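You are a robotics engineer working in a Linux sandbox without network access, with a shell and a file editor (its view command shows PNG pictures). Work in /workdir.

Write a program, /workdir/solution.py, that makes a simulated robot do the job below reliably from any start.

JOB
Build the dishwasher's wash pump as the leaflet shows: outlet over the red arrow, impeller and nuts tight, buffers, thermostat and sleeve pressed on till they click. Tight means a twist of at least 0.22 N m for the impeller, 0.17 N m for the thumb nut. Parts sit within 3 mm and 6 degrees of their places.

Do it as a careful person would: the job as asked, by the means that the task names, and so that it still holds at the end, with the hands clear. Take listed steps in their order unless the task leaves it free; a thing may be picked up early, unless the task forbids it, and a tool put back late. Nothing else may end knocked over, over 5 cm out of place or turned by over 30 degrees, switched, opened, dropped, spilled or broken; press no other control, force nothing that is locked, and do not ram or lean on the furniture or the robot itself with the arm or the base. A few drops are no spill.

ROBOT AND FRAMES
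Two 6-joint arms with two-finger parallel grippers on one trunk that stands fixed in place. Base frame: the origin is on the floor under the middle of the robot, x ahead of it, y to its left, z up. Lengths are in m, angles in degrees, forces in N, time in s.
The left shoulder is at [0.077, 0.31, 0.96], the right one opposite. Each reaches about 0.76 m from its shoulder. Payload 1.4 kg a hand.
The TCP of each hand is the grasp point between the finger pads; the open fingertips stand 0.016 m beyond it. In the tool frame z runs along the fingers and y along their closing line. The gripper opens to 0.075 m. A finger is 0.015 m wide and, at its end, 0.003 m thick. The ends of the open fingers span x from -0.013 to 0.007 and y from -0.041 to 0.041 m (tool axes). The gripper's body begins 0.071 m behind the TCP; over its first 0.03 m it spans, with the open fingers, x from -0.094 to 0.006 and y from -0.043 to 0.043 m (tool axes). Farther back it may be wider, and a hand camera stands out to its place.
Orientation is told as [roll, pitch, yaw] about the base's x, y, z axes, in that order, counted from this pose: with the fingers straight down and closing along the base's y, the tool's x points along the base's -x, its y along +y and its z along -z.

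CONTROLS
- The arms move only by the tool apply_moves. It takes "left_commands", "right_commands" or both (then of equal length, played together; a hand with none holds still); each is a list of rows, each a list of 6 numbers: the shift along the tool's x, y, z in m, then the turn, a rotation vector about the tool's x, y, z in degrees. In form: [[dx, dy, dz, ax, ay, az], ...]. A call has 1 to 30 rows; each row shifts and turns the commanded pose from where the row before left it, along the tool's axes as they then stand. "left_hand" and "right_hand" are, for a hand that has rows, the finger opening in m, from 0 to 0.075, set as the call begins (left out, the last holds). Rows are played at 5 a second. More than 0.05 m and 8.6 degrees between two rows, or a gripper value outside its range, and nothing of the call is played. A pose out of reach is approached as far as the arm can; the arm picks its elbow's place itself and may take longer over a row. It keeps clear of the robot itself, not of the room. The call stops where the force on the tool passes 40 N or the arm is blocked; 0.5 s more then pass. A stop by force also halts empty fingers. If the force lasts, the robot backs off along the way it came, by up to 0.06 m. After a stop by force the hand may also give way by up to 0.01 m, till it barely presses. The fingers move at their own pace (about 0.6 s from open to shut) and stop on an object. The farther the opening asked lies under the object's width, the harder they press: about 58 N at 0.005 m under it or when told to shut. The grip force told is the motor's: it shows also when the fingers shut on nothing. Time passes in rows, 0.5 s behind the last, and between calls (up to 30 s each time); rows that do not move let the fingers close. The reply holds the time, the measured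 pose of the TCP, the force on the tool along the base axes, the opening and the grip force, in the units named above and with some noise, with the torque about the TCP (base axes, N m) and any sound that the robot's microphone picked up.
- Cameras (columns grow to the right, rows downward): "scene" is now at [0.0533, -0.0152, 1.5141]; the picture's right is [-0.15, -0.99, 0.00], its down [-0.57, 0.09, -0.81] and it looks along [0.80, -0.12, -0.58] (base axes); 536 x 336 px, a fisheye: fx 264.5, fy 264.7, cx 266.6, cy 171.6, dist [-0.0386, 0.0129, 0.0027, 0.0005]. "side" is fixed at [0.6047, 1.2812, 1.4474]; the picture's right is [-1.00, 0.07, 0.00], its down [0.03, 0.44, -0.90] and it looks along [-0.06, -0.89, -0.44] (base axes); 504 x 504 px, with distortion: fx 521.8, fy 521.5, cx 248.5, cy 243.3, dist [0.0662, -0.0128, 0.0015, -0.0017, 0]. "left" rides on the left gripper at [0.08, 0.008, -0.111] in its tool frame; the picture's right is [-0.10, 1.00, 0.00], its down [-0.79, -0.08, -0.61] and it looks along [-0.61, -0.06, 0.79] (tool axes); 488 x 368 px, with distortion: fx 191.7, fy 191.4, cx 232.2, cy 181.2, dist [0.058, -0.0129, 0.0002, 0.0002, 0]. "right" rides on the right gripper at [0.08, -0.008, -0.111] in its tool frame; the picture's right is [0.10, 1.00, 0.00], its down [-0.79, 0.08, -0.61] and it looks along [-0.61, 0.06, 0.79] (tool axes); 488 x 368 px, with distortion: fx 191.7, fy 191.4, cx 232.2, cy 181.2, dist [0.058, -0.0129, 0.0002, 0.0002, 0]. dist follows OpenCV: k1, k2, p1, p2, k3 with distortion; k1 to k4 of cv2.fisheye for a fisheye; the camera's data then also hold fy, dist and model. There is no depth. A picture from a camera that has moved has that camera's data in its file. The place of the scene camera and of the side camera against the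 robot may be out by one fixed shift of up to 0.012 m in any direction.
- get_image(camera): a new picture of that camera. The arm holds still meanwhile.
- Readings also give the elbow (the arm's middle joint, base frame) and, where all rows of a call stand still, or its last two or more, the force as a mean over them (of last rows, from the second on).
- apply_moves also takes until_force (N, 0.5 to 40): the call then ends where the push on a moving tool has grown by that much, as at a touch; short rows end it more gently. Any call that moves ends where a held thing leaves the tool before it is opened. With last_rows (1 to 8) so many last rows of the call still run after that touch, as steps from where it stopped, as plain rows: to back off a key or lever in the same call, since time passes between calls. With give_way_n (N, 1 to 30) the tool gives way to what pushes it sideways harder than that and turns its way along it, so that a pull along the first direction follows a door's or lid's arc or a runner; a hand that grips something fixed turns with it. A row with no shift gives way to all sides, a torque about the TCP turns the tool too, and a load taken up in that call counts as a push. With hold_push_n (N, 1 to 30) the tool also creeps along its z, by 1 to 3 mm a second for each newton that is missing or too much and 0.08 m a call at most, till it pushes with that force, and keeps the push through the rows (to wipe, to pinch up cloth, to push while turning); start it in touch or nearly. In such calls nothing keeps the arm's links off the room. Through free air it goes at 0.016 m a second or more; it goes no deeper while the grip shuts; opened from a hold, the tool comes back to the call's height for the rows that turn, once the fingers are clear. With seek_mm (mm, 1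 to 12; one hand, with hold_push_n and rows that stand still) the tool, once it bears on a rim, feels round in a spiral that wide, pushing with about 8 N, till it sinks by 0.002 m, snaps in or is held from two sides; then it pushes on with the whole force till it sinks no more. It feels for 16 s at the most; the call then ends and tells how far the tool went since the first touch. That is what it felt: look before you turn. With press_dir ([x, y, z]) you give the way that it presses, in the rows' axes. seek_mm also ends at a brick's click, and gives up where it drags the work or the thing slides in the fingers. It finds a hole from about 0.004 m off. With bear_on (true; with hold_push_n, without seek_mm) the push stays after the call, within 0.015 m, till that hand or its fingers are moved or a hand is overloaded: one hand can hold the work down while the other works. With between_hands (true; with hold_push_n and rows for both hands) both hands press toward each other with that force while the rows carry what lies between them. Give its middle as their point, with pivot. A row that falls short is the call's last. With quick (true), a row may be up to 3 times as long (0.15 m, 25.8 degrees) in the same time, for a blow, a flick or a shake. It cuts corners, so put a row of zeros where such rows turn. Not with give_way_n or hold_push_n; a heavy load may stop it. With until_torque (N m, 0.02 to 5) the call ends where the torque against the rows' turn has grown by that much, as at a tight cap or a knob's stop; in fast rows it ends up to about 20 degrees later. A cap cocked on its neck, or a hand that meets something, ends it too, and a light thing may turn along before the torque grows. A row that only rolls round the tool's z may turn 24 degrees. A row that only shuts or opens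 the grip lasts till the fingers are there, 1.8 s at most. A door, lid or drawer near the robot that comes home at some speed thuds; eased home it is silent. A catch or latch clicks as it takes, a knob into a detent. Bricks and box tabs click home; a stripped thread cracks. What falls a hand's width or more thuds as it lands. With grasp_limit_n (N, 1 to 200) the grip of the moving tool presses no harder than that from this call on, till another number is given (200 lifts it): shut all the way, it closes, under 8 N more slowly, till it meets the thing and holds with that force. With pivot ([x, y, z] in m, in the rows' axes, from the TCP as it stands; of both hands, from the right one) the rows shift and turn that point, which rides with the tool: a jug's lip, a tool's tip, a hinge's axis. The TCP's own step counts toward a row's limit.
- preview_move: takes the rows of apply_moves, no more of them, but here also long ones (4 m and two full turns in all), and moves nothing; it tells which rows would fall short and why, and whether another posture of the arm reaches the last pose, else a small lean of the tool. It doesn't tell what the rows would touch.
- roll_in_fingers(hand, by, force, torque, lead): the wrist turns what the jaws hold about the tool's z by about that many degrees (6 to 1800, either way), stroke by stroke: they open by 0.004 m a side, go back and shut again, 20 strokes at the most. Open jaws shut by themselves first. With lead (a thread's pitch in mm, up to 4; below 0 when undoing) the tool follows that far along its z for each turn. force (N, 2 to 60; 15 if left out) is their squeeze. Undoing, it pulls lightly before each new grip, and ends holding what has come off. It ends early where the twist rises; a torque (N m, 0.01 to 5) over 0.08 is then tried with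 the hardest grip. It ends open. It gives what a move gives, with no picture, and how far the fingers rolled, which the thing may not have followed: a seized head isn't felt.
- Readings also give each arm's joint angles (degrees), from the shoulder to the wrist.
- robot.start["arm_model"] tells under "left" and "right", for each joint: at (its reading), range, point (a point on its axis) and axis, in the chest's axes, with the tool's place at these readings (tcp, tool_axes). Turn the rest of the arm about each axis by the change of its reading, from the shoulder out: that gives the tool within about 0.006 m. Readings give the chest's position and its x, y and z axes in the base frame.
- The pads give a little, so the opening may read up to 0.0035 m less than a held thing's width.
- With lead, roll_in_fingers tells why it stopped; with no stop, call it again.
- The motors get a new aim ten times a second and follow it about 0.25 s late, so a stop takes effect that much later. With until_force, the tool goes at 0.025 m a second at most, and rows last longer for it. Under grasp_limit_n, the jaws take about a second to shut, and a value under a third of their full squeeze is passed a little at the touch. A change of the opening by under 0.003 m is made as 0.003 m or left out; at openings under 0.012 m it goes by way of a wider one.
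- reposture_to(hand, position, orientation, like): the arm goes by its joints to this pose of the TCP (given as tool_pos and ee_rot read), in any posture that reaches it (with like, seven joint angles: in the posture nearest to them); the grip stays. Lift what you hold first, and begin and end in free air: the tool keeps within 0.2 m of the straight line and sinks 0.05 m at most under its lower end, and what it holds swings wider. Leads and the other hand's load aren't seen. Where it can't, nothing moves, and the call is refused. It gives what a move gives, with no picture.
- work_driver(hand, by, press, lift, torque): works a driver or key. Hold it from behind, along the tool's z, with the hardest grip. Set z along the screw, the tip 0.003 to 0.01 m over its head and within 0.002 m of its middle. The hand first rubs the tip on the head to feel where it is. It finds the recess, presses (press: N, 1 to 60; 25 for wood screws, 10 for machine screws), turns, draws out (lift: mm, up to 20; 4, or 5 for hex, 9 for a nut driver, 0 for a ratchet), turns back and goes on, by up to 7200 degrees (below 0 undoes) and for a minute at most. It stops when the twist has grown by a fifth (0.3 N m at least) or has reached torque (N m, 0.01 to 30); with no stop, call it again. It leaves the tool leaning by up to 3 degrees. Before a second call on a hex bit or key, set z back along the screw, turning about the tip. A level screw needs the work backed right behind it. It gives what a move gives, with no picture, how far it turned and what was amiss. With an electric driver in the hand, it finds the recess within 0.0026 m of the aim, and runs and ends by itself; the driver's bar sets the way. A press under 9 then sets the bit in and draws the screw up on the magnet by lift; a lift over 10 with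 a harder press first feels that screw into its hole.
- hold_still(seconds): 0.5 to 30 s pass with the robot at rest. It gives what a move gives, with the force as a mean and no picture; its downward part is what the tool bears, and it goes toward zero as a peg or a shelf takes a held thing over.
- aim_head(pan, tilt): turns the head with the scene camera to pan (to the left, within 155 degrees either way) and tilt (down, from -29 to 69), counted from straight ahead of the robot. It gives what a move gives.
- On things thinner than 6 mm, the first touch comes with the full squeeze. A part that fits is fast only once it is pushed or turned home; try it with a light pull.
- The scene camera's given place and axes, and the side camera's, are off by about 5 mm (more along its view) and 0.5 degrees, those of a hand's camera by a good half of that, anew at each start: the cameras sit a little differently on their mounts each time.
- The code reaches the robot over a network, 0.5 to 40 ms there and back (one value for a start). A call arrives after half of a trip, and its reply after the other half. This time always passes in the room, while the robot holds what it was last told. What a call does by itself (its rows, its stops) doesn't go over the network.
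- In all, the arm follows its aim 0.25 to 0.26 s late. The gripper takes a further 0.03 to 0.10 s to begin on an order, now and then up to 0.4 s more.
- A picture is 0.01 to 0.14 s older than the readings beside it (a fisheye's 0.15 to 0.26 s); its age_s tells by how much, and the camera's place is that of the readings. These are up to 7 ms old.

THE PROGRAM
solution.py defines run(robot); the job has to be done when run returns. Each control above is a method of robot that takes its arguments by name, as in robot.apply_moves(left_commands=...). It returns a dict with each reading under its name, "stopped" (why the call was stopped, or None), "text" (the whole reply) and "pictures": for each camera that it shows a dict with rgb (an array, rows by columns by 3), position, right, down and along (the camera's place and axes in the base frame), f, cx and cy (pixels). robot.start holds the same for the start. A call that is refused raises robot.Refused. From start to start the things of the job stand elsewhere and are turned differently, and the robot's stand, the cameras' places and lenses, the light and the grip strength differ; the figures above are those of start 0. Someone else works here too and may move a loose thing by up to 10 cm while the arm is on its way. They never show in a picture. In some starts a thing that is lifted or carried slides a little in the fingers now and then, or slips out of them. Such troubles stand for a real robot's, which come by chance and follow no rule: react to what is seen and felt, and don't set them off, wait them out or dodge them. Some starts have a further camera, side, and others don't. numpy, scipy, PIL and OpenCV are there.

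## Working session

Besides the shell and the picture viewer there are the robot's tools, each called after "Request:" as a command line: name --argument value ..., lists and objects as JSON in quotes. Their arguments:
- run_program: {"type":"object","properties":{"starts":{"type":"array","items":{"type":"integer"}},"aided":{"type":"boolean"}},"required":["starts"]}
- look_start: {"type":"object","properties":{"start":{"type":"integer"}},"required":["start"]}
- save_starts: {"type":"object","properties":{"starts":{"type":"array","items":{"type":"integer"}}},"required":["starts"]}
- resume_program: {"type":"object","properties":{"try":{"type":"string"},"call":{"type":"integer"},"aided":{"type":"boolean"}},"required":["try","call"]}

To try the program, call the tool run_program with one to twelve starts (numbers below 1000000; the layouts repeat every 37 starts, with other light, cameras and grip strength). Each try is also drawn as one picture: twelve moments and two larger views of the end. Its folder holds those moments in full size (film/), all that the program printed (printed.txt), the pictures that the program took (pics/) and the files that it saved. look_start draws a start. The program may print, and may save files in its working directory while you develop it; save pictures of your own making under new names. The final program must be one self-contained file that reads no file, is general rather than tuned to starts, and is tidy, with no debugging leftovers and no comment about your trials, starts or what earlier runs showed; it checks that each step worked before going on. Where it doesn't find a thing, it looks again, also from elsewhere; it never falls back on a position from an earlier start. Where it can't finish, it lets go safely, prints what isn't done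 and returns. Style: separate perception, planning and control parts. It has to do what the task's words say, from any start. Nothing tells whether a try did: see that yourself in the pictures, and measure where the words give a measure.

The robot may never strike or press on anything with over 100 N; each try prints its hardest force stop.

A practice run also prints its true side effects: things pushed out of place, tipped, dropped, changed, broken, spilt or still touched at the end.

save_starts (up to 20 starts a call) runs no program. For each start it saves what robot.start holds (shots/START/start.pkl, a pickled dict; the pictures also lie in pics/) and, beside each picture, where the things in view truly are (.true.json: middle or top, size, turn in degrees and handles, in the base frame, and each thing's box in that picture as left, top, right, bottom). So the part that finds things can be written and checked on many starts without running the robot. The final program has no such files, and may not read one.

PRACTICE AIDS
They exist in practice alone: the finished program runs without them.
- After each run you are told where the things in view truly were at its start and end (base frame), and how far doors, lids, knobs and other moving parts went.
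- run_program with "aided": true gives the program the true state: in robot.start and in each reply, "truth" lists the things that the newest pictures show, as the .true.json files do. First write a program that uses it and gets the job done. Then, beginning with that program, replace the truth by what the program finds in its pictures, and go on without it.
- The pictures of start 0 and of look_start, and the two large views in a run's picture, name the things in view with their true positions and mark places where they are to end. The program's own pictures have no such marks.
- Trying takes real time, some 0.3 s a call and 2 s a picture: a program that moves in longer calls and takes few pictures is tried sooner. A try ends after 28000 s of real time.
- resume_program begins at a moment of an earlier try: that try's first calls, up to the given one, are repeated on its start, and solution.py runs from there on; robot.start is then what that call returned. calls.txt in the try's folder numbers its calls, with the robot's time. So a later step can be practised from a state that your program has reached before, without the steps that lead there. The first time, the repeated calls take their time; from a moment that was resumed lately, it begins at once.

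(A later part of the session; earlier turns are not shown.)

```bash
cd /workdir; cat > geo.py <<'E'
import numpy as np, cv2, pickle, json, glob
def project(cam,P):
    P=np.asarray(P,float); sh=P.shape[:-1]; P=P.reshape(-1,3)-np.asarray(cam['position'])
    x=P@np.asarray(cam['right']); y=P@np.asarray(cam['down']); z=P@np.asarray(cam['along'])
    d=cam['dist']
    if cam['model']=='fisheye':
        r=np.hypot(x,y)+1e-12; t=np.arctan2(r,z); t2=t*t
        td=t*(1+t2*(d[0]+t2*(d[1]+t2*(d[2]+t2*d[3]))))
        a,b=x*td/r,y*td/r
    else:
        z=np.maximum(z,1e-4); a,b=x/z,y/z; r2=np.minimum(a*a+b*b,4.0)
        k=1+r2*(d[0]+r2*(d[1]+r2*d[4]))
        a,b=a*k+2*d[2]*a*b+d[3]*(r2+2*a*a), b*k+d[2]*(r2+2*b*b)+2*d[3]*a*b
    return np.stack([cam['f']*a+cam['cx'],cam['fy']*b+cam['cy']],-1).reshape(*sh,2)
def ortho(cam,x0,x1,y0,y1,z,res):
    xs=np.arange(x1,x0,-res); ys=np.arange(y1,y0,-res)
    X,Y=np.meshgrid(xs,ys,indexing='ij')
    uv=project(cam,np.stack([X,Y,np.full_like(X,z)],-1)).astype(np.float32)
    return cv2.remap(cam['rgb'],uv[...,0],uv[...,1],cv2.INTER_CUBIC)
def start(s): return pickle.load(open(f'/workdir/shots/{s}/start.pkl','rb'))
def truth(s):
    th={}
    for f in glob.glob(f'/workdir/shots/{s}/pics/*.true.json'):
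        for t in json.load(open(f))['things']: th[(t['name'],tuple(t['centre']))]=t
    return list(th.values())
def loadpic(p):
    c=json.load(open(p[:-4]+'.json')); c['rgb']=cv2.imread(p)[...,::-1].copy()
    for k in('position','right','down','along','dist'): c[k]=np.array(c[k])
    return c
def save(p,rgb): cv2.imwrite(p,np.ascontiguousarray(rgb[...,::-1]))
def tile(ims,n):
    h=max(i.shape[0] for i in ims); w=max(i.shape[1] for i in ims)
    o=np.zeros((h*((len(ims)+n-1)//n),w*n,3),np.uint8)
    for k,i in enumerate(ims): o[k//n*h:k//n*h+i.shape[0],k%n*w:k%n*w+i.shape[1]]=i
    return o
E
python3 -c "
from geo import *
ims=[]
for s in [1,2,3,4,5,7,10,14,15,20,29,33]:
    d=start(s); m=[t for t in truth(s) if t['name']=='wash motor'][0]['centre']
    ims.append(ortho(d['pictures']['scene'],m[0]-.28,m[0]+.24,m[1]-.62,m[1]+.6,0.748,0.002))
save('v/a.png',tile(ims,3))
"
```

```text
(no output)
```

View /workdir/v/a.png

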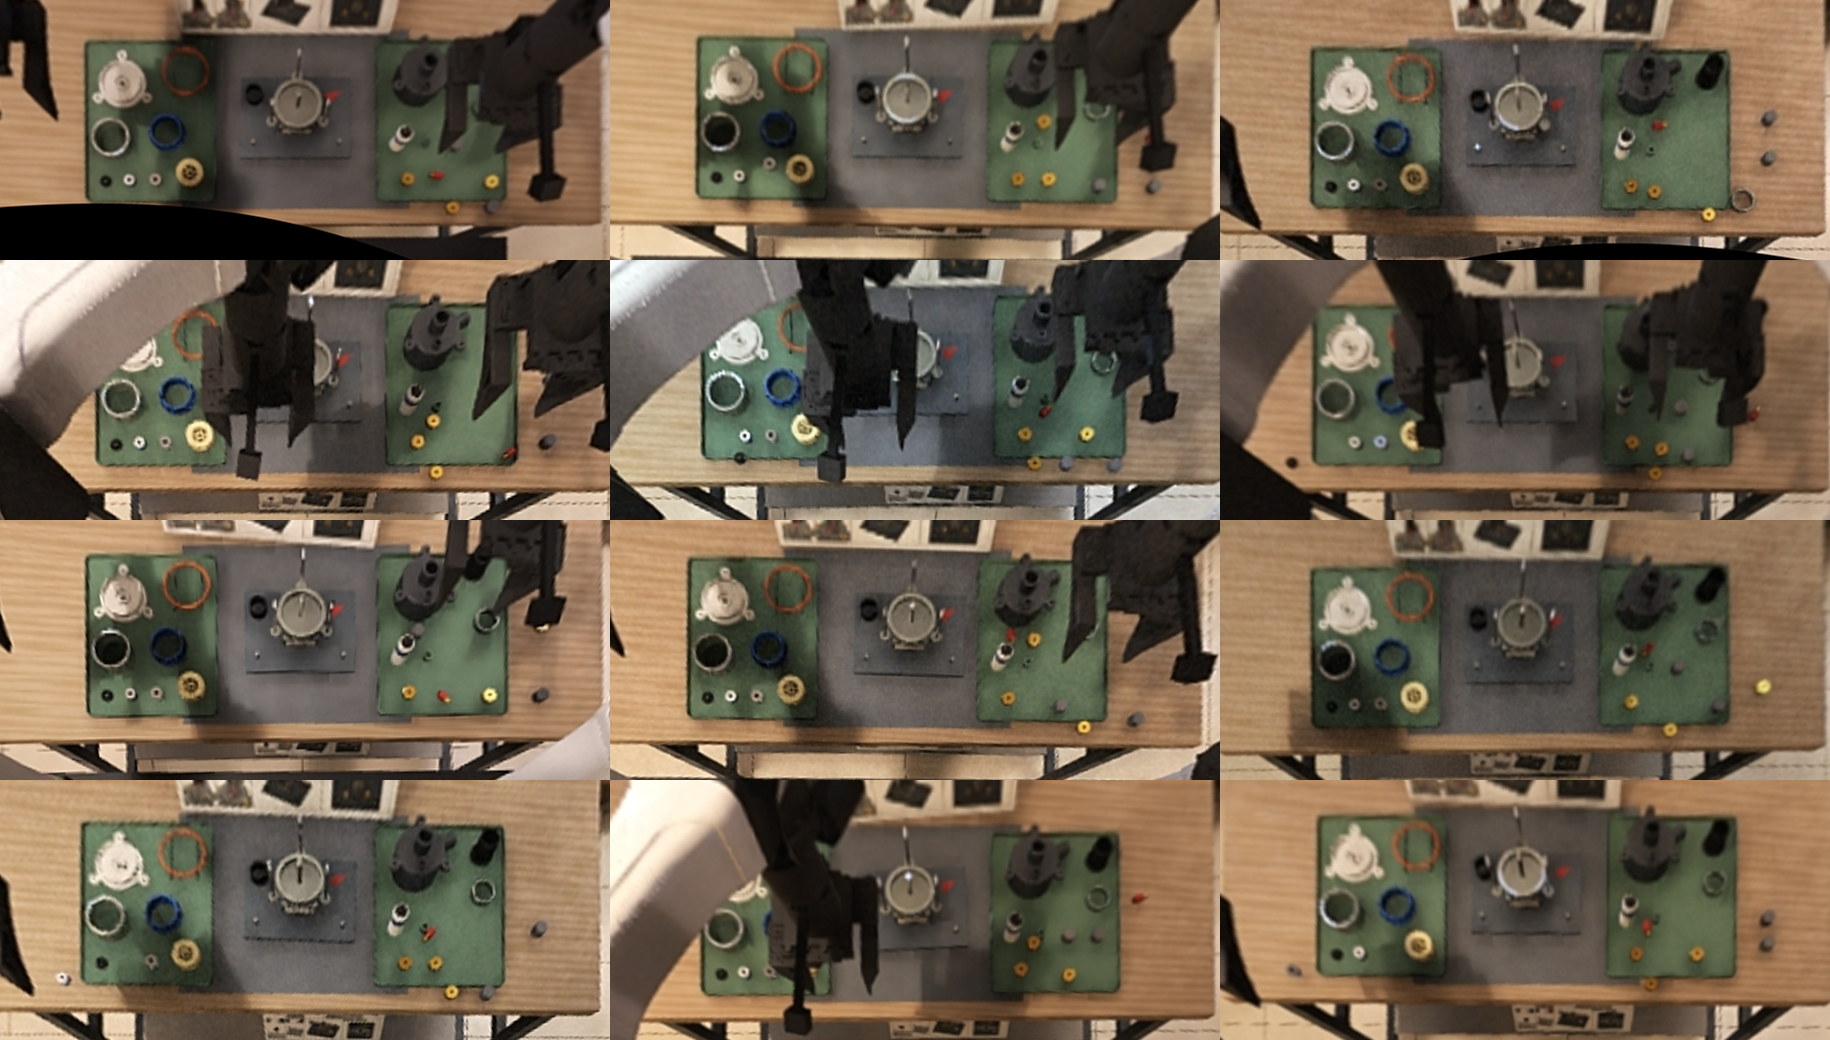

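```bash
cd /workdir; python3 -c "
from geo import *
from scipy.optimize import least_squares
d=start(0)['pictures']
sc=np.array([[408,97],[864,77],[873,400],[441,408]])/4+[60,140]
si=np.array([[120,265],[287,28],[520,362],[442,675]])/4+[60,150]
for a,b in zip(sc,si):
    r=least_squares(lambda p:np.r_[project(d['scene'],p)-a,project(d['side'],p)-b],[.7,0,.9]); print(r.x.round(3),r.fun.round(1))
"
cat > solution.py <<'E'
import numpy as np, time
from scipy.spatial.transform import Rotation as Rot
R0=np.diag([-1.,1,-1])
def R_of(rpy): return Rot.from_euler('xyz',rpy,degrees=True).as_matrix()@R0
def run(robot):
    st=robot.start
    cmd={h:[np.array(st[h+'_tool_pos']),R_of(st[h+'_ee_rot'])] for h in('left','right')}
    def go(h,p,rpy,**kw):
        p=np.array(p,float);R=R_of(rpy);p0,Ra=cmd[h]
        rv=Rot.from_matrix(Ra.T@R).as_rotvec()
        n=int(max(1,np.ceil(np.linalg.norm(p-p0)/0.04),np.ceil(np.degrees(np.linalg.norm(rv))/8)))
        rows=[];Rc=Ra
        for i in range(n):
            rows.append([*map(float,Rc.T@(p-p0)/n),*map(float,np.degrees(rv)/n)]);Rc=Rc@Rot.from_rotvec(rv/n).as_matrix()
        t=time.time()
        r=robot.apply_moves(**{h+'_commands':rows},**kw)
        cmd[h]=[p,R]
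        print(h,p,rpy,'->',r[h+'_tool_pos'],r[h+'_ee_rot'],r[h+'_ft_force'],r['stopped'],r['clock'],list(r.get('pictures',{})),round(time.time()-t,2))
        return r
    def pic(c):
        t=time.time(); r=robot.get_image(camera=c); print('pic',c,r['clock'],round(time.time()-t,2)); return r
    r=go('right',[0.3,-0.3,1.0],[0,0,0]); print(r['text']); print(r.keys())
    r=pic('right'); print(r['text']); print(r.keys())
    m=np.array([0.42,-0.08,0])
    bot=m+[0.185,0,0.745]; up=np.array([0.5,0,0.866]); nrm=np.array([-0.866,0,0.5])
    go('right',[0.5,-0.2,1.02],[0,-35,0])
    for s,dist in ((0.31,0.04),(0.23,0.04),(0.15,0.04)):
        for y in (-0.18,-0.11,-0.04,0.03,0.10,0.17):
            go('right',bot+up*s+nrm*dist+[0,y,0],[0,-35,0]); pic('right')
        go('right',bot+up*s+nrm*(dist+0.01)+[0,-0.18,0],[0,-35,0])
    go('right',[0.4,-0.3,1.02],[0,0,0])
    r=robot.aim_head(pan=0,tilt=69); print(r['text'],list(r.get('pictures',{})))
E
```

```text
[0.869 0.249 1.007] [ 0.2 -1.4  0.4  0.6]
[ 0.837 -0.17   1.006] [ 0.1 -1.5  0.6  1. ]
[ 0.685 -0.158  0.744] [ 0.3 -1.7  1.   0.9]
[0.717 0.258 0.748] [ 0.4 -1.3  0.6  0.5]
```

Request:
run_program --starts '[1]'

```text
start 1: the program crashed; ended at 1 s after 2 calls; force stops 0; side effects: none; picture: runs/003_start1/film.png
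truly, at the start (base frame, m): wash motor middle [0.42, -0.08, 0.804], turned -90.0 degrees; slinger ring middle [0.295, 0.3, 0.748], turned -90.0 degrees; seal plate middle [0.498, 0.265, 0.751], turned -90.0 degrees; seal seat middle [0.295, 0.25, 0.75], turned -90.0 degrees; spring seal middle [0.295, 0.198, 0.751], turned -90.0 degrees; housing gasket middle [0.508, 0.138, 0.754], turned -90.0 degrees; heater tube middle [0.373, 0.28, 0.758], turned -90.0 degrees; guide ring middle [0.388, 0.175, 0.754], turned -90.0 degrees; pump housing middle [0.498, -0.328, 0.781], turned -90.0 degrees; clamp ring middle [0.438, -0.455, 0.75], turned -90.0 degrees; motor capacitor middle [0.368, -0.282, 0.774], turned -90.0 degrees; impeller middle [0.308, 0.13, 0.752], turned -90.0 degrees; thumb nut middle [0.295, -0.3, 0.751], turned -90.0 degrees; thumb nut middle [0.239, -0.391, 0.747], turned -46.0 degrees; thumb nut middle [0.289, -0.466, 0.751], turned -62.0 degrees; thermostat middle [0.303, -0.357, 0.751], turned 90.0 degrees
truly, at the end (base frame, m): wash motor middle [0.42, -0.08, 0.804], turned -90.0 degrees; slinger ring middle [0.295, 0.3, 0.748], turned -90.0 degrees; seal plate middle [0.498, 0.265, 0.751], turned -90.0 degrees; seal seat middle [0.295, 0.25, 0.75], turned -90.0 degrees; spring seal middle [0.295, 0.198, 0.751], turned -90.0 degrees; housing gasket middle [0.508, 0.138, 0.754], turned -90.0 degrees; heater tube middle [0.373, 0.28, 0.758], turned -90.0 degrees; guide ring middle [0.388, 0.175, 0.754], turned -90.0 degrees; pump housing middle [0.498, -0.328, 0.781], turned -90.0 degrees; clamp ring middle [0.438, -0.455, 0.75], turned -90.0 degrees; motor capacitor middle [0.368, -0.282, 0.774], turned -90.0 degrees; impeller middle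 [0.308, 0.13, 0.752], turned -90.0 degrees; thumb nut middle [0.295, -0.3, 0.751], turned -90.0 degrees; thumb nut middle [0.239, -0.391, 0.747], turned -46.0 degrees; thumb nut middle [0.289, -0.466, 0.751], turned -62.0 degrees; thermostat middle [0.303, -0.357, 0.751], turned 90.0 degrees
right [ 0.3 -0.3  1. ] [0, 0, 0] -> [0.2959, -0.298, 1.0001] [0.2, 0.6, 0.3] [-3.4, -0.9, -1.6] None 0.9 [] 1.04
clock: 0.9
left_tool_pos: [0.306, 0.3012, 1.0022]
left_ee_rot: [0.4, -0.2, -0.4]
left_ft_force: [0.3, -1.2, 0.7]
left_torque: [-0.01, -0.02, 0.03]
left_grip_width: 0.075
left_finger_force: 0.1
left_joint angles: [0.0, 3.8, 0.0, 95.6, 80.4, 90.4, -0.4]
left_elbow: [0.0979, 0.3, 1.2232]
right_tool_pos: [0.2959, -0.298, 1.0001]
right_ee_rot: [0.2, 0.6, 0.3]
right_ft_force: [-3.4, -0.9, -1.6]
right_torque: [0.06, -0.01, 0.02]
right_grip_width: 0.075
right_finger_force: 0.1
right_joint angles: [0.3, 2.3, 0.0, 97.8, 80.5, 89.8, 0.1]
right_elbow: [0.09, -0.2999, 1.2241]
right joints allow a turn about the tool's z of: [120.0, -120.0]
chest position: [-0.0001, 0.0001, 0.96]
chest axes: [[1.0, 0.0, 0.0], [0.0, 1.0, 0.0], [0.0, 0.0, 1.0]]
head pan, tilt: [-12.3, 41.2]
dict_keys(['stopped', 'text', 'clock', 'left_tool_pos', 'left_ee_rot', 'left_ft_force', 'left_torque', 'left_grip_width', 'left_finger_force', 'left_joint angles', 'left_elbow', 'right_tool_pos', 'right_ee_rot', 'right_ft_force', 'right_torque', 'right_grip_width', 'right_finger_force', 'right_joint angles', 'right_elbow', "right joints allow a turn about the tool's z of", 'chest position', 'chest axes', 'head pan, tilt', 'pictures'])
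Traceback (most recent call last):
  File "solution.py", line 23, in run
    r=pic('right'); print(r['text']); print(r.keys())
  File "solution.py", line 21, in pic
    t=time.time(); r=robot.get_image(camera=c); print('pic',c,r['clock'],round(time.time()-t,2)); return r
                                                              ~^^^^^^^^^
KeyError: 'clock'
```

```bash
cd /workdir; sed -i "s/print('pic',c,r\['clock'\],/print('pic',c,/" solution.py; sed -i "s/r=go('right',\[0.3,-0.3,1.0\],\[0,0,0\]); print.*/r=go('right',[0.3,-0.3,1.0],[0,0,0])/" solution.py; ls -R runs | head -30; cat runs/*/calls.txt
```

```text
runs:
003_start1

runs/003_start1:
calls.txt
film
film.png
pics
printed.txt
solution.py

runs/003_start1/film:
00_0s.png
01_0s.png
02_0s.png
03_0s.png
04_0s.png
05_0s.png
06_1s.png
07_1s.png
08_1s.png
09_1s.png
10_1s.png
11_1s.png

runs/003_start1/pics:
000_left.json
000_left.png
000_right.json
000_right.png
1 0.9 s apply_moves
2 0.9 s get_image
```

Request:
run_program --starts '[1]'

```text
start 1: the program ran to its end; ended at 29 s after 44 calls; force stops 0; side effects: none; picture: runs/004_start1/film.png
truly, at the start (base frame, m): wash motor middle [0.42, -0.08, 0.804], turned -90.0 degrees; slinger ring middle [0.295, 0.3, 0.748], turned -90.0 degrees; seal plate middle [0.498, 0.265, 0.751], turned -90.0 degrees; seal seat middle [0.295, 0.25, 0.75], turned -90.0 degrees; spring seal middle [0.295, 0.198, 0.751], turned -90.0 degrees; housing gasket middle [0.508, 0.138, 0.754], turned -90.0 degrees; heater tube middle [0.373, 0.28, 0.758], turned -90.0 degrees; guide ring middle [0.388, 0.175, 0.754], turned -90.0 degrees; pump housing middle [0.498, -0.328, 0.781], turned -90.0 degrees; clamp ring middle [0.438, -0.455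, 0.75], turned -90.0 degrees; motor capacitor middle [0.368, -0.282, 0.774], turned -90.0 degrees; impeller middle [0.308, 0.13, 0.752], turned -90.0 degrees; thumb nut middle [0.295, -0.3, 0.751], turned -90.0 degrees; thumb nut middle [0.239, -0.391, 0.747], turned -46.0 degrees; thumb nut middle [0.289, -0.466, 0.751], turned -62.0 degrees; thermostat middle [0.303, -0.357, 0.751], turned 90.0 degrees
truly, at the end (base frame, m): wash motor middle [0.42, -0.08, 0.804], turned -90.0 degrees; slinger ring middle [0.295, 0.3, 0.748], turned -90.0 degrees; seal plate middle [0.498, 0.265, 0.751], turned -90.0 degrees; seal seat middle [0.295, 0.25, 0.75], turned -90.0 degrees; spring seal middle [0.295, 0.198, 0.751], turned -90.0 degrees; housing gasket middle [0.508, 0.138, 0.754], turned -90.0 degrees; heater tube middle [0.373, 0.28, 0.758], turned -90.0 degrees; guide ring middle [0.388, 0.175, 0.754], turned -90.0 degrees; pump housing middle [0.498, -0.328, 0.781], turned -90.0 degrees; clamp ring middle [0.438, -0.455, 0.75], turned -90.0 degrees; motor capacitor middle [0.368, -0.282, 0.774], turned -90.0 degrees; impeller middle [0.308, 0.13, 0.752], turned -90.0 degrees; thumb nut middle [0.295, -0.3, 0.751], turned -90.0 degrees; thumb nut middle [0.239, -0.391, 0.747], turned -46.0 degrees; thumb nut middle [0.289, -0.466, 0.751], turned -62.0 degrees; thermostat middle [0.303, -0.357, 0.751], turned 90.0 degrees
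  0.96418] [0, -35, 0] -> [0.5586, -0.3091, 0.9432] [0.4, -34.6, 0.3] [5.5, -0.9, 1.1] None 12.5 [] 1.03
pic right 0.48
right [ 0.68536 -0.05     0.96418] [0, -35, 0] -> [0.5574, -0.2402, 0.9456] [0.3, -35.2, 0.4] [-3.1, -0.7, -2.1] None 13.5 [] 0.97
pic right 0.48
right [0.68536 0.02    0.96418] [0, -35, 0] -> [0.5584, -0.1704, 0.9526] [0.6, -36.1, 0.2] [-2.6, -2.8, -1.6] None 14.4 [] 1.18
pic right 0.52
right [0.68536 0.09    0.96418] [0, -35, 0] -> [0.5577, -0.1, 0.953] [0.7, -36.0, 0.2] [-6.2, -3.6, -2.8] None 15.3 [] 1.07
pic right 0.49
right [ 0.6767  -0.26     0.96918] [0, -35, 0] -> [0.5486, -0.448, 0.9562] [0.0, -35.9, -0.2] [-4.9, 3.3, -2.3] None 17.6 [] 2.72
right [ 0.64536 -0.26     0.8949 ] [0, -35, 0] -> [0.5189, -0.4479, 0.8734] [0.5, -34.5, -0.5] [2.5, -1.8, -0.6] None 18.7 [] 1.7
pic right 0.54
right [ 0.64536 -0.19     0.8949 ] [0, -35, 0] -> [0.5191, -0.3795, 0.8758] [0.5, -34.8, 0.3] [3.5, -0.8, 0.5] None 19.7 [] 1.11
pic right 0.56
right [ 0.64536 -0.12     0.8949 ] [0, -35, 0] -> [0.518, -0.311, 0.8751] [0.4, -34.7, 0.3] [3.2, -0.1, -0.8] None 20.6 [] 0.89
pic right 0.47
right [ 0.64536 -0.05     0.8949 ] [0, -35, 0] -> [0.5157, -0.2412, 0.8768] [0.2, -35.1, 0.4] [-0.5, -0.4, -1.3] None 21.5 [] 1.09
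pic right 0.52
right [0.64536 0.02    0.8949 ] [0, -35, 0] -> [0.5184, -0.1715, 0.8834] [0.6, -36.0, 0.2] [-5.1, -2.4, -1.2] None 22.4 [] 1.04
pic right 0.6
right [0.64536 0.09    0.8949 ] [0, -35, 0] -> [0.5181, -0.1016, 0.8834] [0.7, -36.0, 0.1] [-5.9, -3.3, -0.8] None 23.3 [] 0.9
pic right 0.91
right [ 0.6367 -0.26    0.8999] [0, -35, 0] -> [0.5091, -0.4498, 0.8852] [0.0, -35.8, -0.3] [-5.7, 2.4, -1.3] None 25.6 [] 2.78
right [ 0.4  -0.3   1.02] [0, 0, 0] -> [0.2734, -0.4872, 0.9938] [0.9, -0.2, -0.2] [-1.7, 2.8, -2.9] None 27.6 [] 1.92
clock: 28.9
left_tool_pos: [0.306, 0.3012, 1.0022]
left_ee_rot: [0.4, -0.2, -0.5]
left_ft_force: [0.4, -0.4, 0.4]
left_torque: [0.01, 0.01, -0.04]
left_grip_width: 0.075
left_finger_force: 0.0
left_joint angles: [0.0, 3.8, 0.0, 95.6, 80.4, 90.4, -0.4]
left_elbow: [0.0979, 0.3, 1.2232]
right_tool_pos: [0.2732, -0.4873, 0.9939]
right_ee_rot: [0.9, -0.2, -0.2]
right_ft_force: [-0.1, 0.2, -0.9]
right_torque: [-0.02, -0.06, -0.03]
right_grip_width: 0.075
right_finger_force: 0.0
right_joint angles: [-36.5, 10.5, 0.0, 89.9, 80.0, 89.2, -36.3]
right_elbow: [0.115, -0.34, 1.2198]
chest position: [-0.0001, 0.0001, 0.96]
chest axes: [[1.0, 0.0, 0.0], [0.0, 1.0, 0.0], [0.0, 0.0, 1.0]]
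head pan, tilt: [0.0, 68.8] []
```

```bash
cd /workdir; head -60 runs/004_start1/printed.txt | cut -c1-250; ls runs/004_start1/pics | head -60 | tr '\n' ' '
```

```text
right [ 0.3 -0.3  1. ] [0, 0, 0] -> [0.2965, -0.2982, 1.0002] [0.4, 0.4, 0.0] [-2.5, 0.4, -1.0] None 0.9 [] 1.01
pic right 0.62
taken
dict_keys(['stopped', 'text', 'taken', 'pictures'])
right [ 0.5  -0.2   1.02] [0, -35, 0] -> [0.4946, -0.2022, 1.0195] [0.1, -34.2, 0.3] [-5.3, -2.1, -2.8] None 2.6 [] 2.08
right [ 0.72536 -0.26     1.03346] [0, -35, 0] -> [0.6021, -0.2253, 1.0252] [0.1, -34.6, -0.1] [-1.2, -0.8, 0.3] None 3.8 [] 1.45
pic right 0.64
right [ 0.72536 -0.19     1.03346] [0, -35, 0] -> [0.6054, -0.2135, 1.032] [0.4, -36.4, -0.1] [-1.1, -1.3, -0.4] None 4.5 [] 0.92
pic right 0.54
right [ 0.72536 -0.12     1.03346] [0, -35, 0] -> [0.6013, -0.201, 1.0267] [0.3, -35.5, 0.3] [-1.3, -1.1, 0.7] None 5.2 [] 0.75
pic right 0.92
right [ 0.72536 -0.05     1.03346] [0, -35, 0] -> [0.6011, -0.1901, 1.0283] [0.4, -36.1, 0.1] [-1.2, -0.1, -0.3] None 5.9 [] 0.76
pic right 0.6
right [0.72536 0.02    1.03346] [0, -35, 0] -> [0.5989, -0.182, 1.0286] [0.3, -36.1, 0.1] [0.9, -0.2, 1.0] None 6.7 [] 0.9
pic right 0.48
right [0.72536 0.09    1.03346] [0, -35, 0] -> [0.5964, -0.1703, 1.0279] [0.3, -36.2, 0.1] [-1.4, -0.5, -0.7] None 7.4 [] 0.79
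pic right 0.5
right [ 0.7167  -0.26     1.03846] [0, -35, 0] -> [0.5908, -0.4498, 1.0378] [-0.7, -37.7, -0.1] [-1.7, 0.9, 1.9] None 9.6 [] 2.26
right [ 0.68536 -0.26     0.96418] [0, -35, 0] -> [0.5614, -0.4485, 0.951] [-0.2, -36.2, -0.1] [2.6, -0.5, 0.9] None 10.7 [] 1.37
pic right 0.96
right [ 0.68536 -0.19     0.96418] [0, -35, 0] -> [0.5567, -0.3789, 0.9398] [0.6, -34.2, 0.2] [3.4, -1.2, -0.6] None 11.6 [] 1.16
pic right 0.59
right [ 0.68536 -0.12     0.96418] [0, -35, 0] -> [0.5586, -0.3091, 0.9432] [0.4, -34.6, 0.3] [5.5, -0.9, 1.1] None 12.5 [] 1.03
pic right 0.48
right [ 0.68536 -0.05     0.96418] [0, -35, 0] -> [0.5574, -0.2402, 0.9456] [0.3, -35.2, 0.4] [-3.1, -0.7, -2.1] None 13.5 [] 0.97
pic right 0.48
right [0.68536 0.02    0.96418] [0, -35, 0] -> [0.5584, -0.1704, 0.9526] [0.6, -36.1, 0.2] [-2.6, -2.8, -1.6] None 14.4 [] 1.18
pic right 0.52
right [0.68536 0.09    0.96418] [0, -35, 0] -> [0.5577, -0.1, 0.953] [0.7, -36.0, 0.2] [-6.2, -3.6, -2.8] None 15.3 [] 1.07
pic right 0.49
right [ 0.6767  -0.26     0.96918] [0, -35, 0] -> [0.5486, -0.448, 0.9562] [0.0, -35.9, -0.2] [-4.9, 3.3, -2.3] None 17.6 [] 2.72
right [ 0.64536 -0.26     0.8949 ] [0, -35, 0] -> [0.5189, -0.4479, 0.8734] [0.5, -34.5, -0.5] [2.5, -1.8, -0.6] None 18.7 [] 1.7
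pic right 0.54
right [ 0.64536 -0.19     0.8949 ] [0, -35, 0] -> [0.5191, -0.3795, 0.8758] [0.5, -34.8, 0.3] [3.5, -0.8, 0.5] None 19.7 [] 1.11
pic right 0.56
right [ 0.64536 -0.12     0.8949 ] [0, -35, 0] -> [0.518, -0.311, 0.8751] [0.4, -34.7, 0.3] [3.2, -0.1, -0.8] None 20.6 [] 0.89
pic right 0.47
right [ 0.64536 -0.05     0.8949 ] [0, -35, 0] -> [0.5157, -0.2412, 0.8768] [0.2, -35.1, 0.4] [-0.5, -0.4, -1.3] None 21.5 [] 1.09
pic right 0.52
right [0.64536 0.02    0.8949 ] [0, -35, 0] -> [0.5184, -0.1715, 0.8834] [0.6, -36.0, 0.2] [-5.1, -2.4, -1.2] None 22.4 [] 1.04
pic right 0.6
right [0.64536 0.09    0.8949 ] [0, -35, 0] -> [0.5181, -0.1016, 0.8834] [0.7, -36.0, 0.1] [-5.9, -3.3, -0.8] None 23.3 [] 0.9
pic right 0.91
right [ 0.6367 -0.26    0.8999] [0, -35, 0] -> [0.5091, -0.4498, 0.8852] [0.0, -35.8, -0.3] [-5.7, 2.4, -1.3] None 25.6 [] 2.78
right [ 0.4  -0.3   1.02] [0, 0, 0] -> [0.2734, -0.4872, 0.9938] [0.9, -0.2, -0.2] [-1.7, 2.8, -2.9] None 27.6 [] 1.92
clock: 28.9
left_tool_pos: [0.306, 0.3012, 1.0022]
left_ee_rot: [0.4, -0.2, -0.5]
left_ft_force: [0.4, -0.4, 0.4]
left_torque: [0.01, 0.01, -0.04]
left_grip_width: 0.075
left_finger_force: 0.0
left_joint angles: [0.0, 3.8, 0.0, 95.6, 80.4, 90.4, -0.4]
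left_elbow: [0.0979, 0.3, 1.2232]
right_tool_pos: [0.2732, -0.4873, 0.9939]
right_ee_rot: [0.9, -0.2, -0.2]
right_ft_force: [-0.1, 0.2, -0.9]
right_torque: [-0.02, -0.06, -0.03]
right_grip_width: 0.075
right_finger_force: 0.0
000_left.json 000_left.png 000_right.json 000_right.png 000_scene.json 000_scene.png 000_side.json 000_side.png 002_right.json 002_right.png 005_right.json 005_right.png 007_right.json 007_right.png 010_right.json 010_right.png 012_right.json 012_right.png 014_right.json 014_right.png 016_right.json 016_right.png 020_right.json 020_right.png 022_right.json 022_right.png 024_right.json 024_right.png 026_right.json 026_right.png 028_right.json 028_right.png 030_right.json 030_right.png 034_right.json 034_right.png 036_right.json 036_right.png 038_right.json 038_right.png 040_right.json 040_right.png 042_right.json 042_right.png 045_right.json 045_right.png 
```

```bash
cd /workdir; python3 -c "
from geo import *
ims=[loadpic(f'runs/004_start1/pics/{n:03d}_right.png')['rgb'][::-1,::-1] for n in (5,16,24,28,30,42)]
save('v/a.png',tile(ims,3))
"
```

```text
(no output)
```

View /workdir/v/a.png

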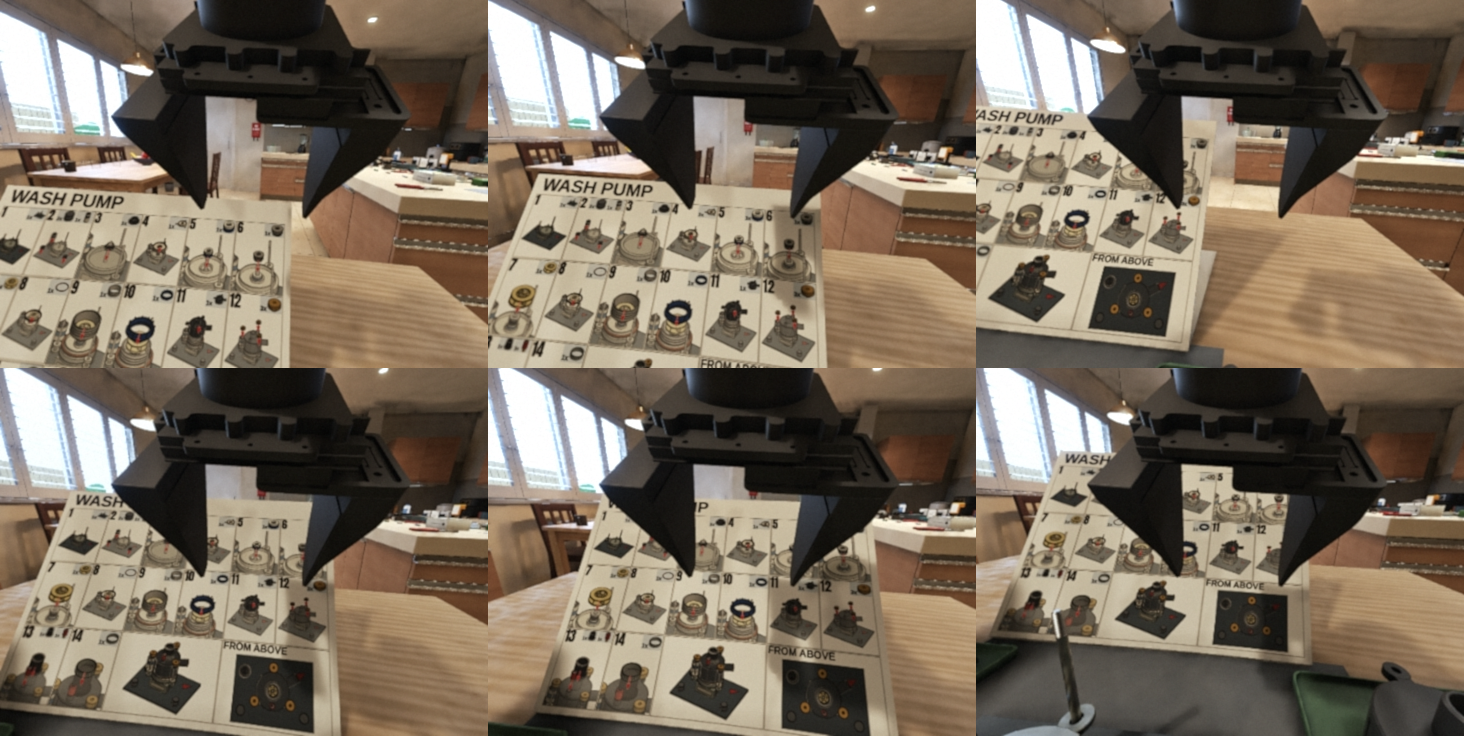

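```bash
cd /workdir; python3 -c "
from geo import *
from scipy.spatial.transform import Rotation as Rot
np.set_printoptions(precision=4,suppress=True)
for s in (0,1,5,14):
  d=start(s)
  print(s,d['chest position'],d['head pan, tilt'],[ (c,d['pictures'][c]['f'],d['pictures'][c]['cx'],d['pictures'][c]['cy'],d['pictures'][c]['rgb'].shape,d['pictures'][c]['dist']) for c in d['pictures']])
  for h in ('left','right'):
    m=d['arm_model'][h]
    # bring back to reference configuration
    ref=np.array([0,0,0,90,90,90,0.])
    T=np.eye(4);P=[];A=[]
    for i in range(7):
        p=np.array(m['point'][i]);a=np.array(m['axis'][i])
        P.append(T[:3,:3]@p+T[:3,3]);A.append(T[:3,:3]@a)
        if np.linalg.norm(a)<.5: continue
        R=Rot.from_rotvec(a/np.linalg.norm(a)*np.radians(ref[i]-m['at'][i])).as_matrix()
        M=np.eye(4);M[:3,:3]=R;M[:3,3]=p-R@p;T=T@M
    print(h,d[h+'_tool_pos'],d[h+'_ee_rot'])
    if s<2: print(np.c_[P,A])
    print(T[:3,:3]@m['tcp']+T[:3,3],(T[:3,:3]@np.array(m['tool_axes']).T).ravel())
    R=Rot.from_euler('xyz',d[h+'_ee_rot'],degrees=True).as_matrix()@np.diag([-1,1,-1]);c=d['pictures'][h]
    print('   cam',R.T@(c['position']-d[h+'_tool_pos']),R.T@c['right'],R.T@c['along'])
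import collections
print(collections.Counter((start(s)['pictures']['left']['rgb'].shape,round(start(s)['pictures']['left']['f']),start(s)['pictures']['scene']['rgb'].shape,round(start(s)['pictures']['scene']['f']),start(s)['pictures']['scene']['model']) for s in range(40)))
"
```

```text
0 [-0.0, 0.0, 0.9601] [-8.7, 35.5] [('scene', 264.5, 266.6, 171.6, (336, 536, 3), array([-0.0386,  0.0129,  0.0027,  0.0005])), ('right', 191.7, 232.2, 181.2, (368, 488, 3), array([ 0.058 , -0.0129,  0.0002,  0.0002,  0.    ])), ('left', 191.7, 232.2, 181.2, (368, 488, 3), array([ 0.058 , -0.0129,  0.0002,  0.0002,  0.    ])), ('side', 521.8, 248.5, 243.3, (504, 504, 3), array([ 0.0662, -0.0128,  0.0015, -0.0017,  0.    ]))]
left [0.272, 0.4551, 1.0012] [0.5, 0.2, 0.1]
[[ 0.06    0.3    -0.0409  0.      0.     -1.    ]
 [ 0.08    0.3     0.      0.0001  1.      0.    ]
 [ 0.08    0.3     0.      0.      0.      0.    ]
 [ 0.08    0.3     0.264   0.0001  1.      0.    ]
 [ 0.325   0.2999  0.324   0.0001  1.     -0.    ]
 [ 0.3645  0.3     0.25    1.     -0.0001 -0.0001]
 [ 0.325   0.3     0.2147  0.0001  0.      1.    ]]
[0.281  0.3    0.0837] [-1.     -0.     -0.0001 -0.      1.     -0.      0.     -0.     -1.    ]
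   cam [ 0.0795  0.0072 -0.1118] [-0.0983  0.9952 -0.0008] [-0.6086 -0.0596  0.7913]
right [0.2835, -0.1715, 1.0033] [-0.5, 0.9, 0.3]
[[ 0.06   -0.3    -0.0409  0.      0.      1.    ]
 [ 0.08   -0.3     0.     -0.      1.      0.    ]
 [ 0.08   -0.3     0.      0.      0.      0.    ]
 [ 0.08   -0.3     0.264  -0.      1.      0.    ]
 [ 0.325  -0.3     0.3241 -0.      1.      0.    ]
 [ 0.3645 -0.3     0.2501 -1.     -0.0001 -0.0002]
 [ 0.325  -0.3     0.2148  0.0002 -0.     -1.    ]]
[ 0.281  -0.3     0.0838] [-1.      0.      0.0002  0.0001  1.     -0.     -0.0002 -0.     -1.    ]
   cam [ 0.0793 -0.0084 -0.1111] [0.0965 0.9953 0.0004] [-0.6086  0.0586  0.7913]
1 [-0.0001, 0.0001, 0.96] [-12.3, 41.2] [('scene', 264.5, 266.6, 171.6, (336, 536, 3), array([-0.0386,  0.0129,  0.0027,  0.0005])), ('right', 191.7, 232.2, 181.2, (368, 488, 3), array([ 0.058 , -0.0129,  0.0002,  0.0002,  0.    ])), ('left', 191.7, 232.2, 181.2, (368, 488, 3), array([ 0.058 , -0.0129,  0.0002,  0.0002,  0.    ])), ('side', 650.4, 248.5, 243.3, (504, 504, 3), array([ 0.0662, -0.0128,  0.0015, -0.0017,  0.    ]))]
left [0.306, 0.3011, 1.0022] [0.4, -0.2, -0.5]
[[ 0.06    0.3    -0.0409  0.      0.     -1.    ]
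 [ 0.08    0.3     0.      0.0001  1.      0.    ]
 [ 0.08    0.3     0.      0.      0.      0.    ]
 [ 0.08    0.3     0.264   0.0001  1.      0.    ]
 [ 0.325   0.3     0.324   0.0001  1.      0.    ]
 [ 0.3645  0.3     0.25    1.     -0.0001  0.0001]
 [ 0.325   0.3     0.2147 -0.0001 -0.      1.    ]]
[0.281  0.3    0.0837] [-1.      0.0001  0.0001  0.0001  1.      0.     -0.      0.0001 -1.    ]
   cam [ 0.0809  0.0077 -0.1117] [-0.0966  0.9953  0.001 ] [-0.6093 -0.0599  0.7906]
right [0.2579, -0.2973, 1.0025] [0.4, 0.0, 0.2]
[[ 0.06   -0.3    -0.0409  0.      0.      1.    ]
 [ 0.08   -0.2999 -0.     -0.0001  1.      0.    ]
 [ 0.08   -0.2999 -0.      0.      0.      0.    ]
 [ 0.08   -0.2999  0.264  -0.0001  1.     -0.    ]
 [ 0.325  -0.2999  0.324  -0.0001  1.     -0.    ]
 [ 0.3645 -0.3     0.25   -1.     -0.0001 -0.    ]
 [ 0.325  -0.3     0.2147  0.0001 -0.     -1.    ]]
[ 0.281  -0.3     0.0837] [-1.     -0.0001  0.0001 -0.0001  1.     -0.     -0.0001 -0.     -1.    ]
   cam [ 0.0807 -0.0082 -0.111 ] [0.0973 0.9953 0.0008] [-0.6091  0.0589  0.7909]
5 [-0.0, 0.0, 0.9601] [-10.2, 56.1] [('scene', 264.5, 266.6, 171.6, (336, 536, 3), array([-0.0386,  0.0129,  0.0027,  0.0005])), ('right', 191.7, 232.2, 181.2, (368, 488, 3), array([ 0.058 , -0.0129,  0.0002,  0.0002,  0.    ])), ('left', 191.7, 232.2, 181.2, (368, 488, 3), array([ 0.058 , -0.0129,  0.0002,  0.0002,  0.    ])), ('side', 547.9, 248.5, 243.3, (504, 504, 3), array([ 0.0662, -0.0128,  0.0015, -0.0017,  0.    ]))]
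left [0.2657, 0.0685, 1.0036] [0.1, -0.6, -0.4]
[0.281  0.3    0.0837] [-1.     -0.      0.     -0.      1.     -0.0001 -0.     -0.     -1.    ]
   cam [ 0.0802  0.0082 -0.1117] [-0.0978  0.9952  0.0001] [-0.6106 -0.06    0.7896]
right [0.325, -0.2188, 1.0035] [0.2, 1.0, 0.1]
[ 0.2809 -0.3     0.0838] [-1.     -0.0001  0.     -0.      1.     -0.0001 -0.     -0.0001 -1.    ]
   cam [ 0.0803 -0.0071 -0.1111] [0.0956 0.9954 0.0016] [-0.611   0.0574  0.7897]
14 [0.0001, 0.0, 0.9601] [-1.8, 48.3] [('scene', 264.5, 266.6, 171.6, (336, 536, 3), array([-0.0386,  0.0129,  0.0027,  0.0005])), ('right', 191.7, 232.2, 181.2, (368, 488, 3), array([ 0.058 , -0.0129,  0.0002,  0.0002,  0.    ])), ('left', 191.7, 232.2, 181.2, (368, 488, 3), array([ 0.058 , -0.0129,  0.0002,  0.0002,  0.    ])), ('side', 476.0, 248.5, 243.3, (504, 504, 3), array([ 0.0662, -0.0128,  0.0015, -0.0017,  0.    ]))]
left [0.3002, 0.3943, 1.0028] [0.5, 0.9, 0.1]
[0.281  0.2999 0.0837] [-1.     -0.0001 -0.     -0.0001  1.     -0.      0.0001 -0.0001 -1.    ]
   cam [ 0.0808  0.0081 -0.1119] [-0.0968  0.9953 -0.0023] [-0.6103 -0.0575  0.79  ]
right [0.2863, -0.2714, 1.0337] [0.5, -0.4, 0.1]
[ 0.281  -0.3     0.0837] [-1.      0.0001 -0.      0.      1.      0.      0.      0.     -1.    ]
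   cam [ 0.0805 -0.007  -0.111 ] [ 0.098   0.9952 -0.0019] [-0.6105  0.0617  0.7896]
Counter({((368, 488, 3), 192, (336, 536, 3), 264, 'fisheye'): 40})
```

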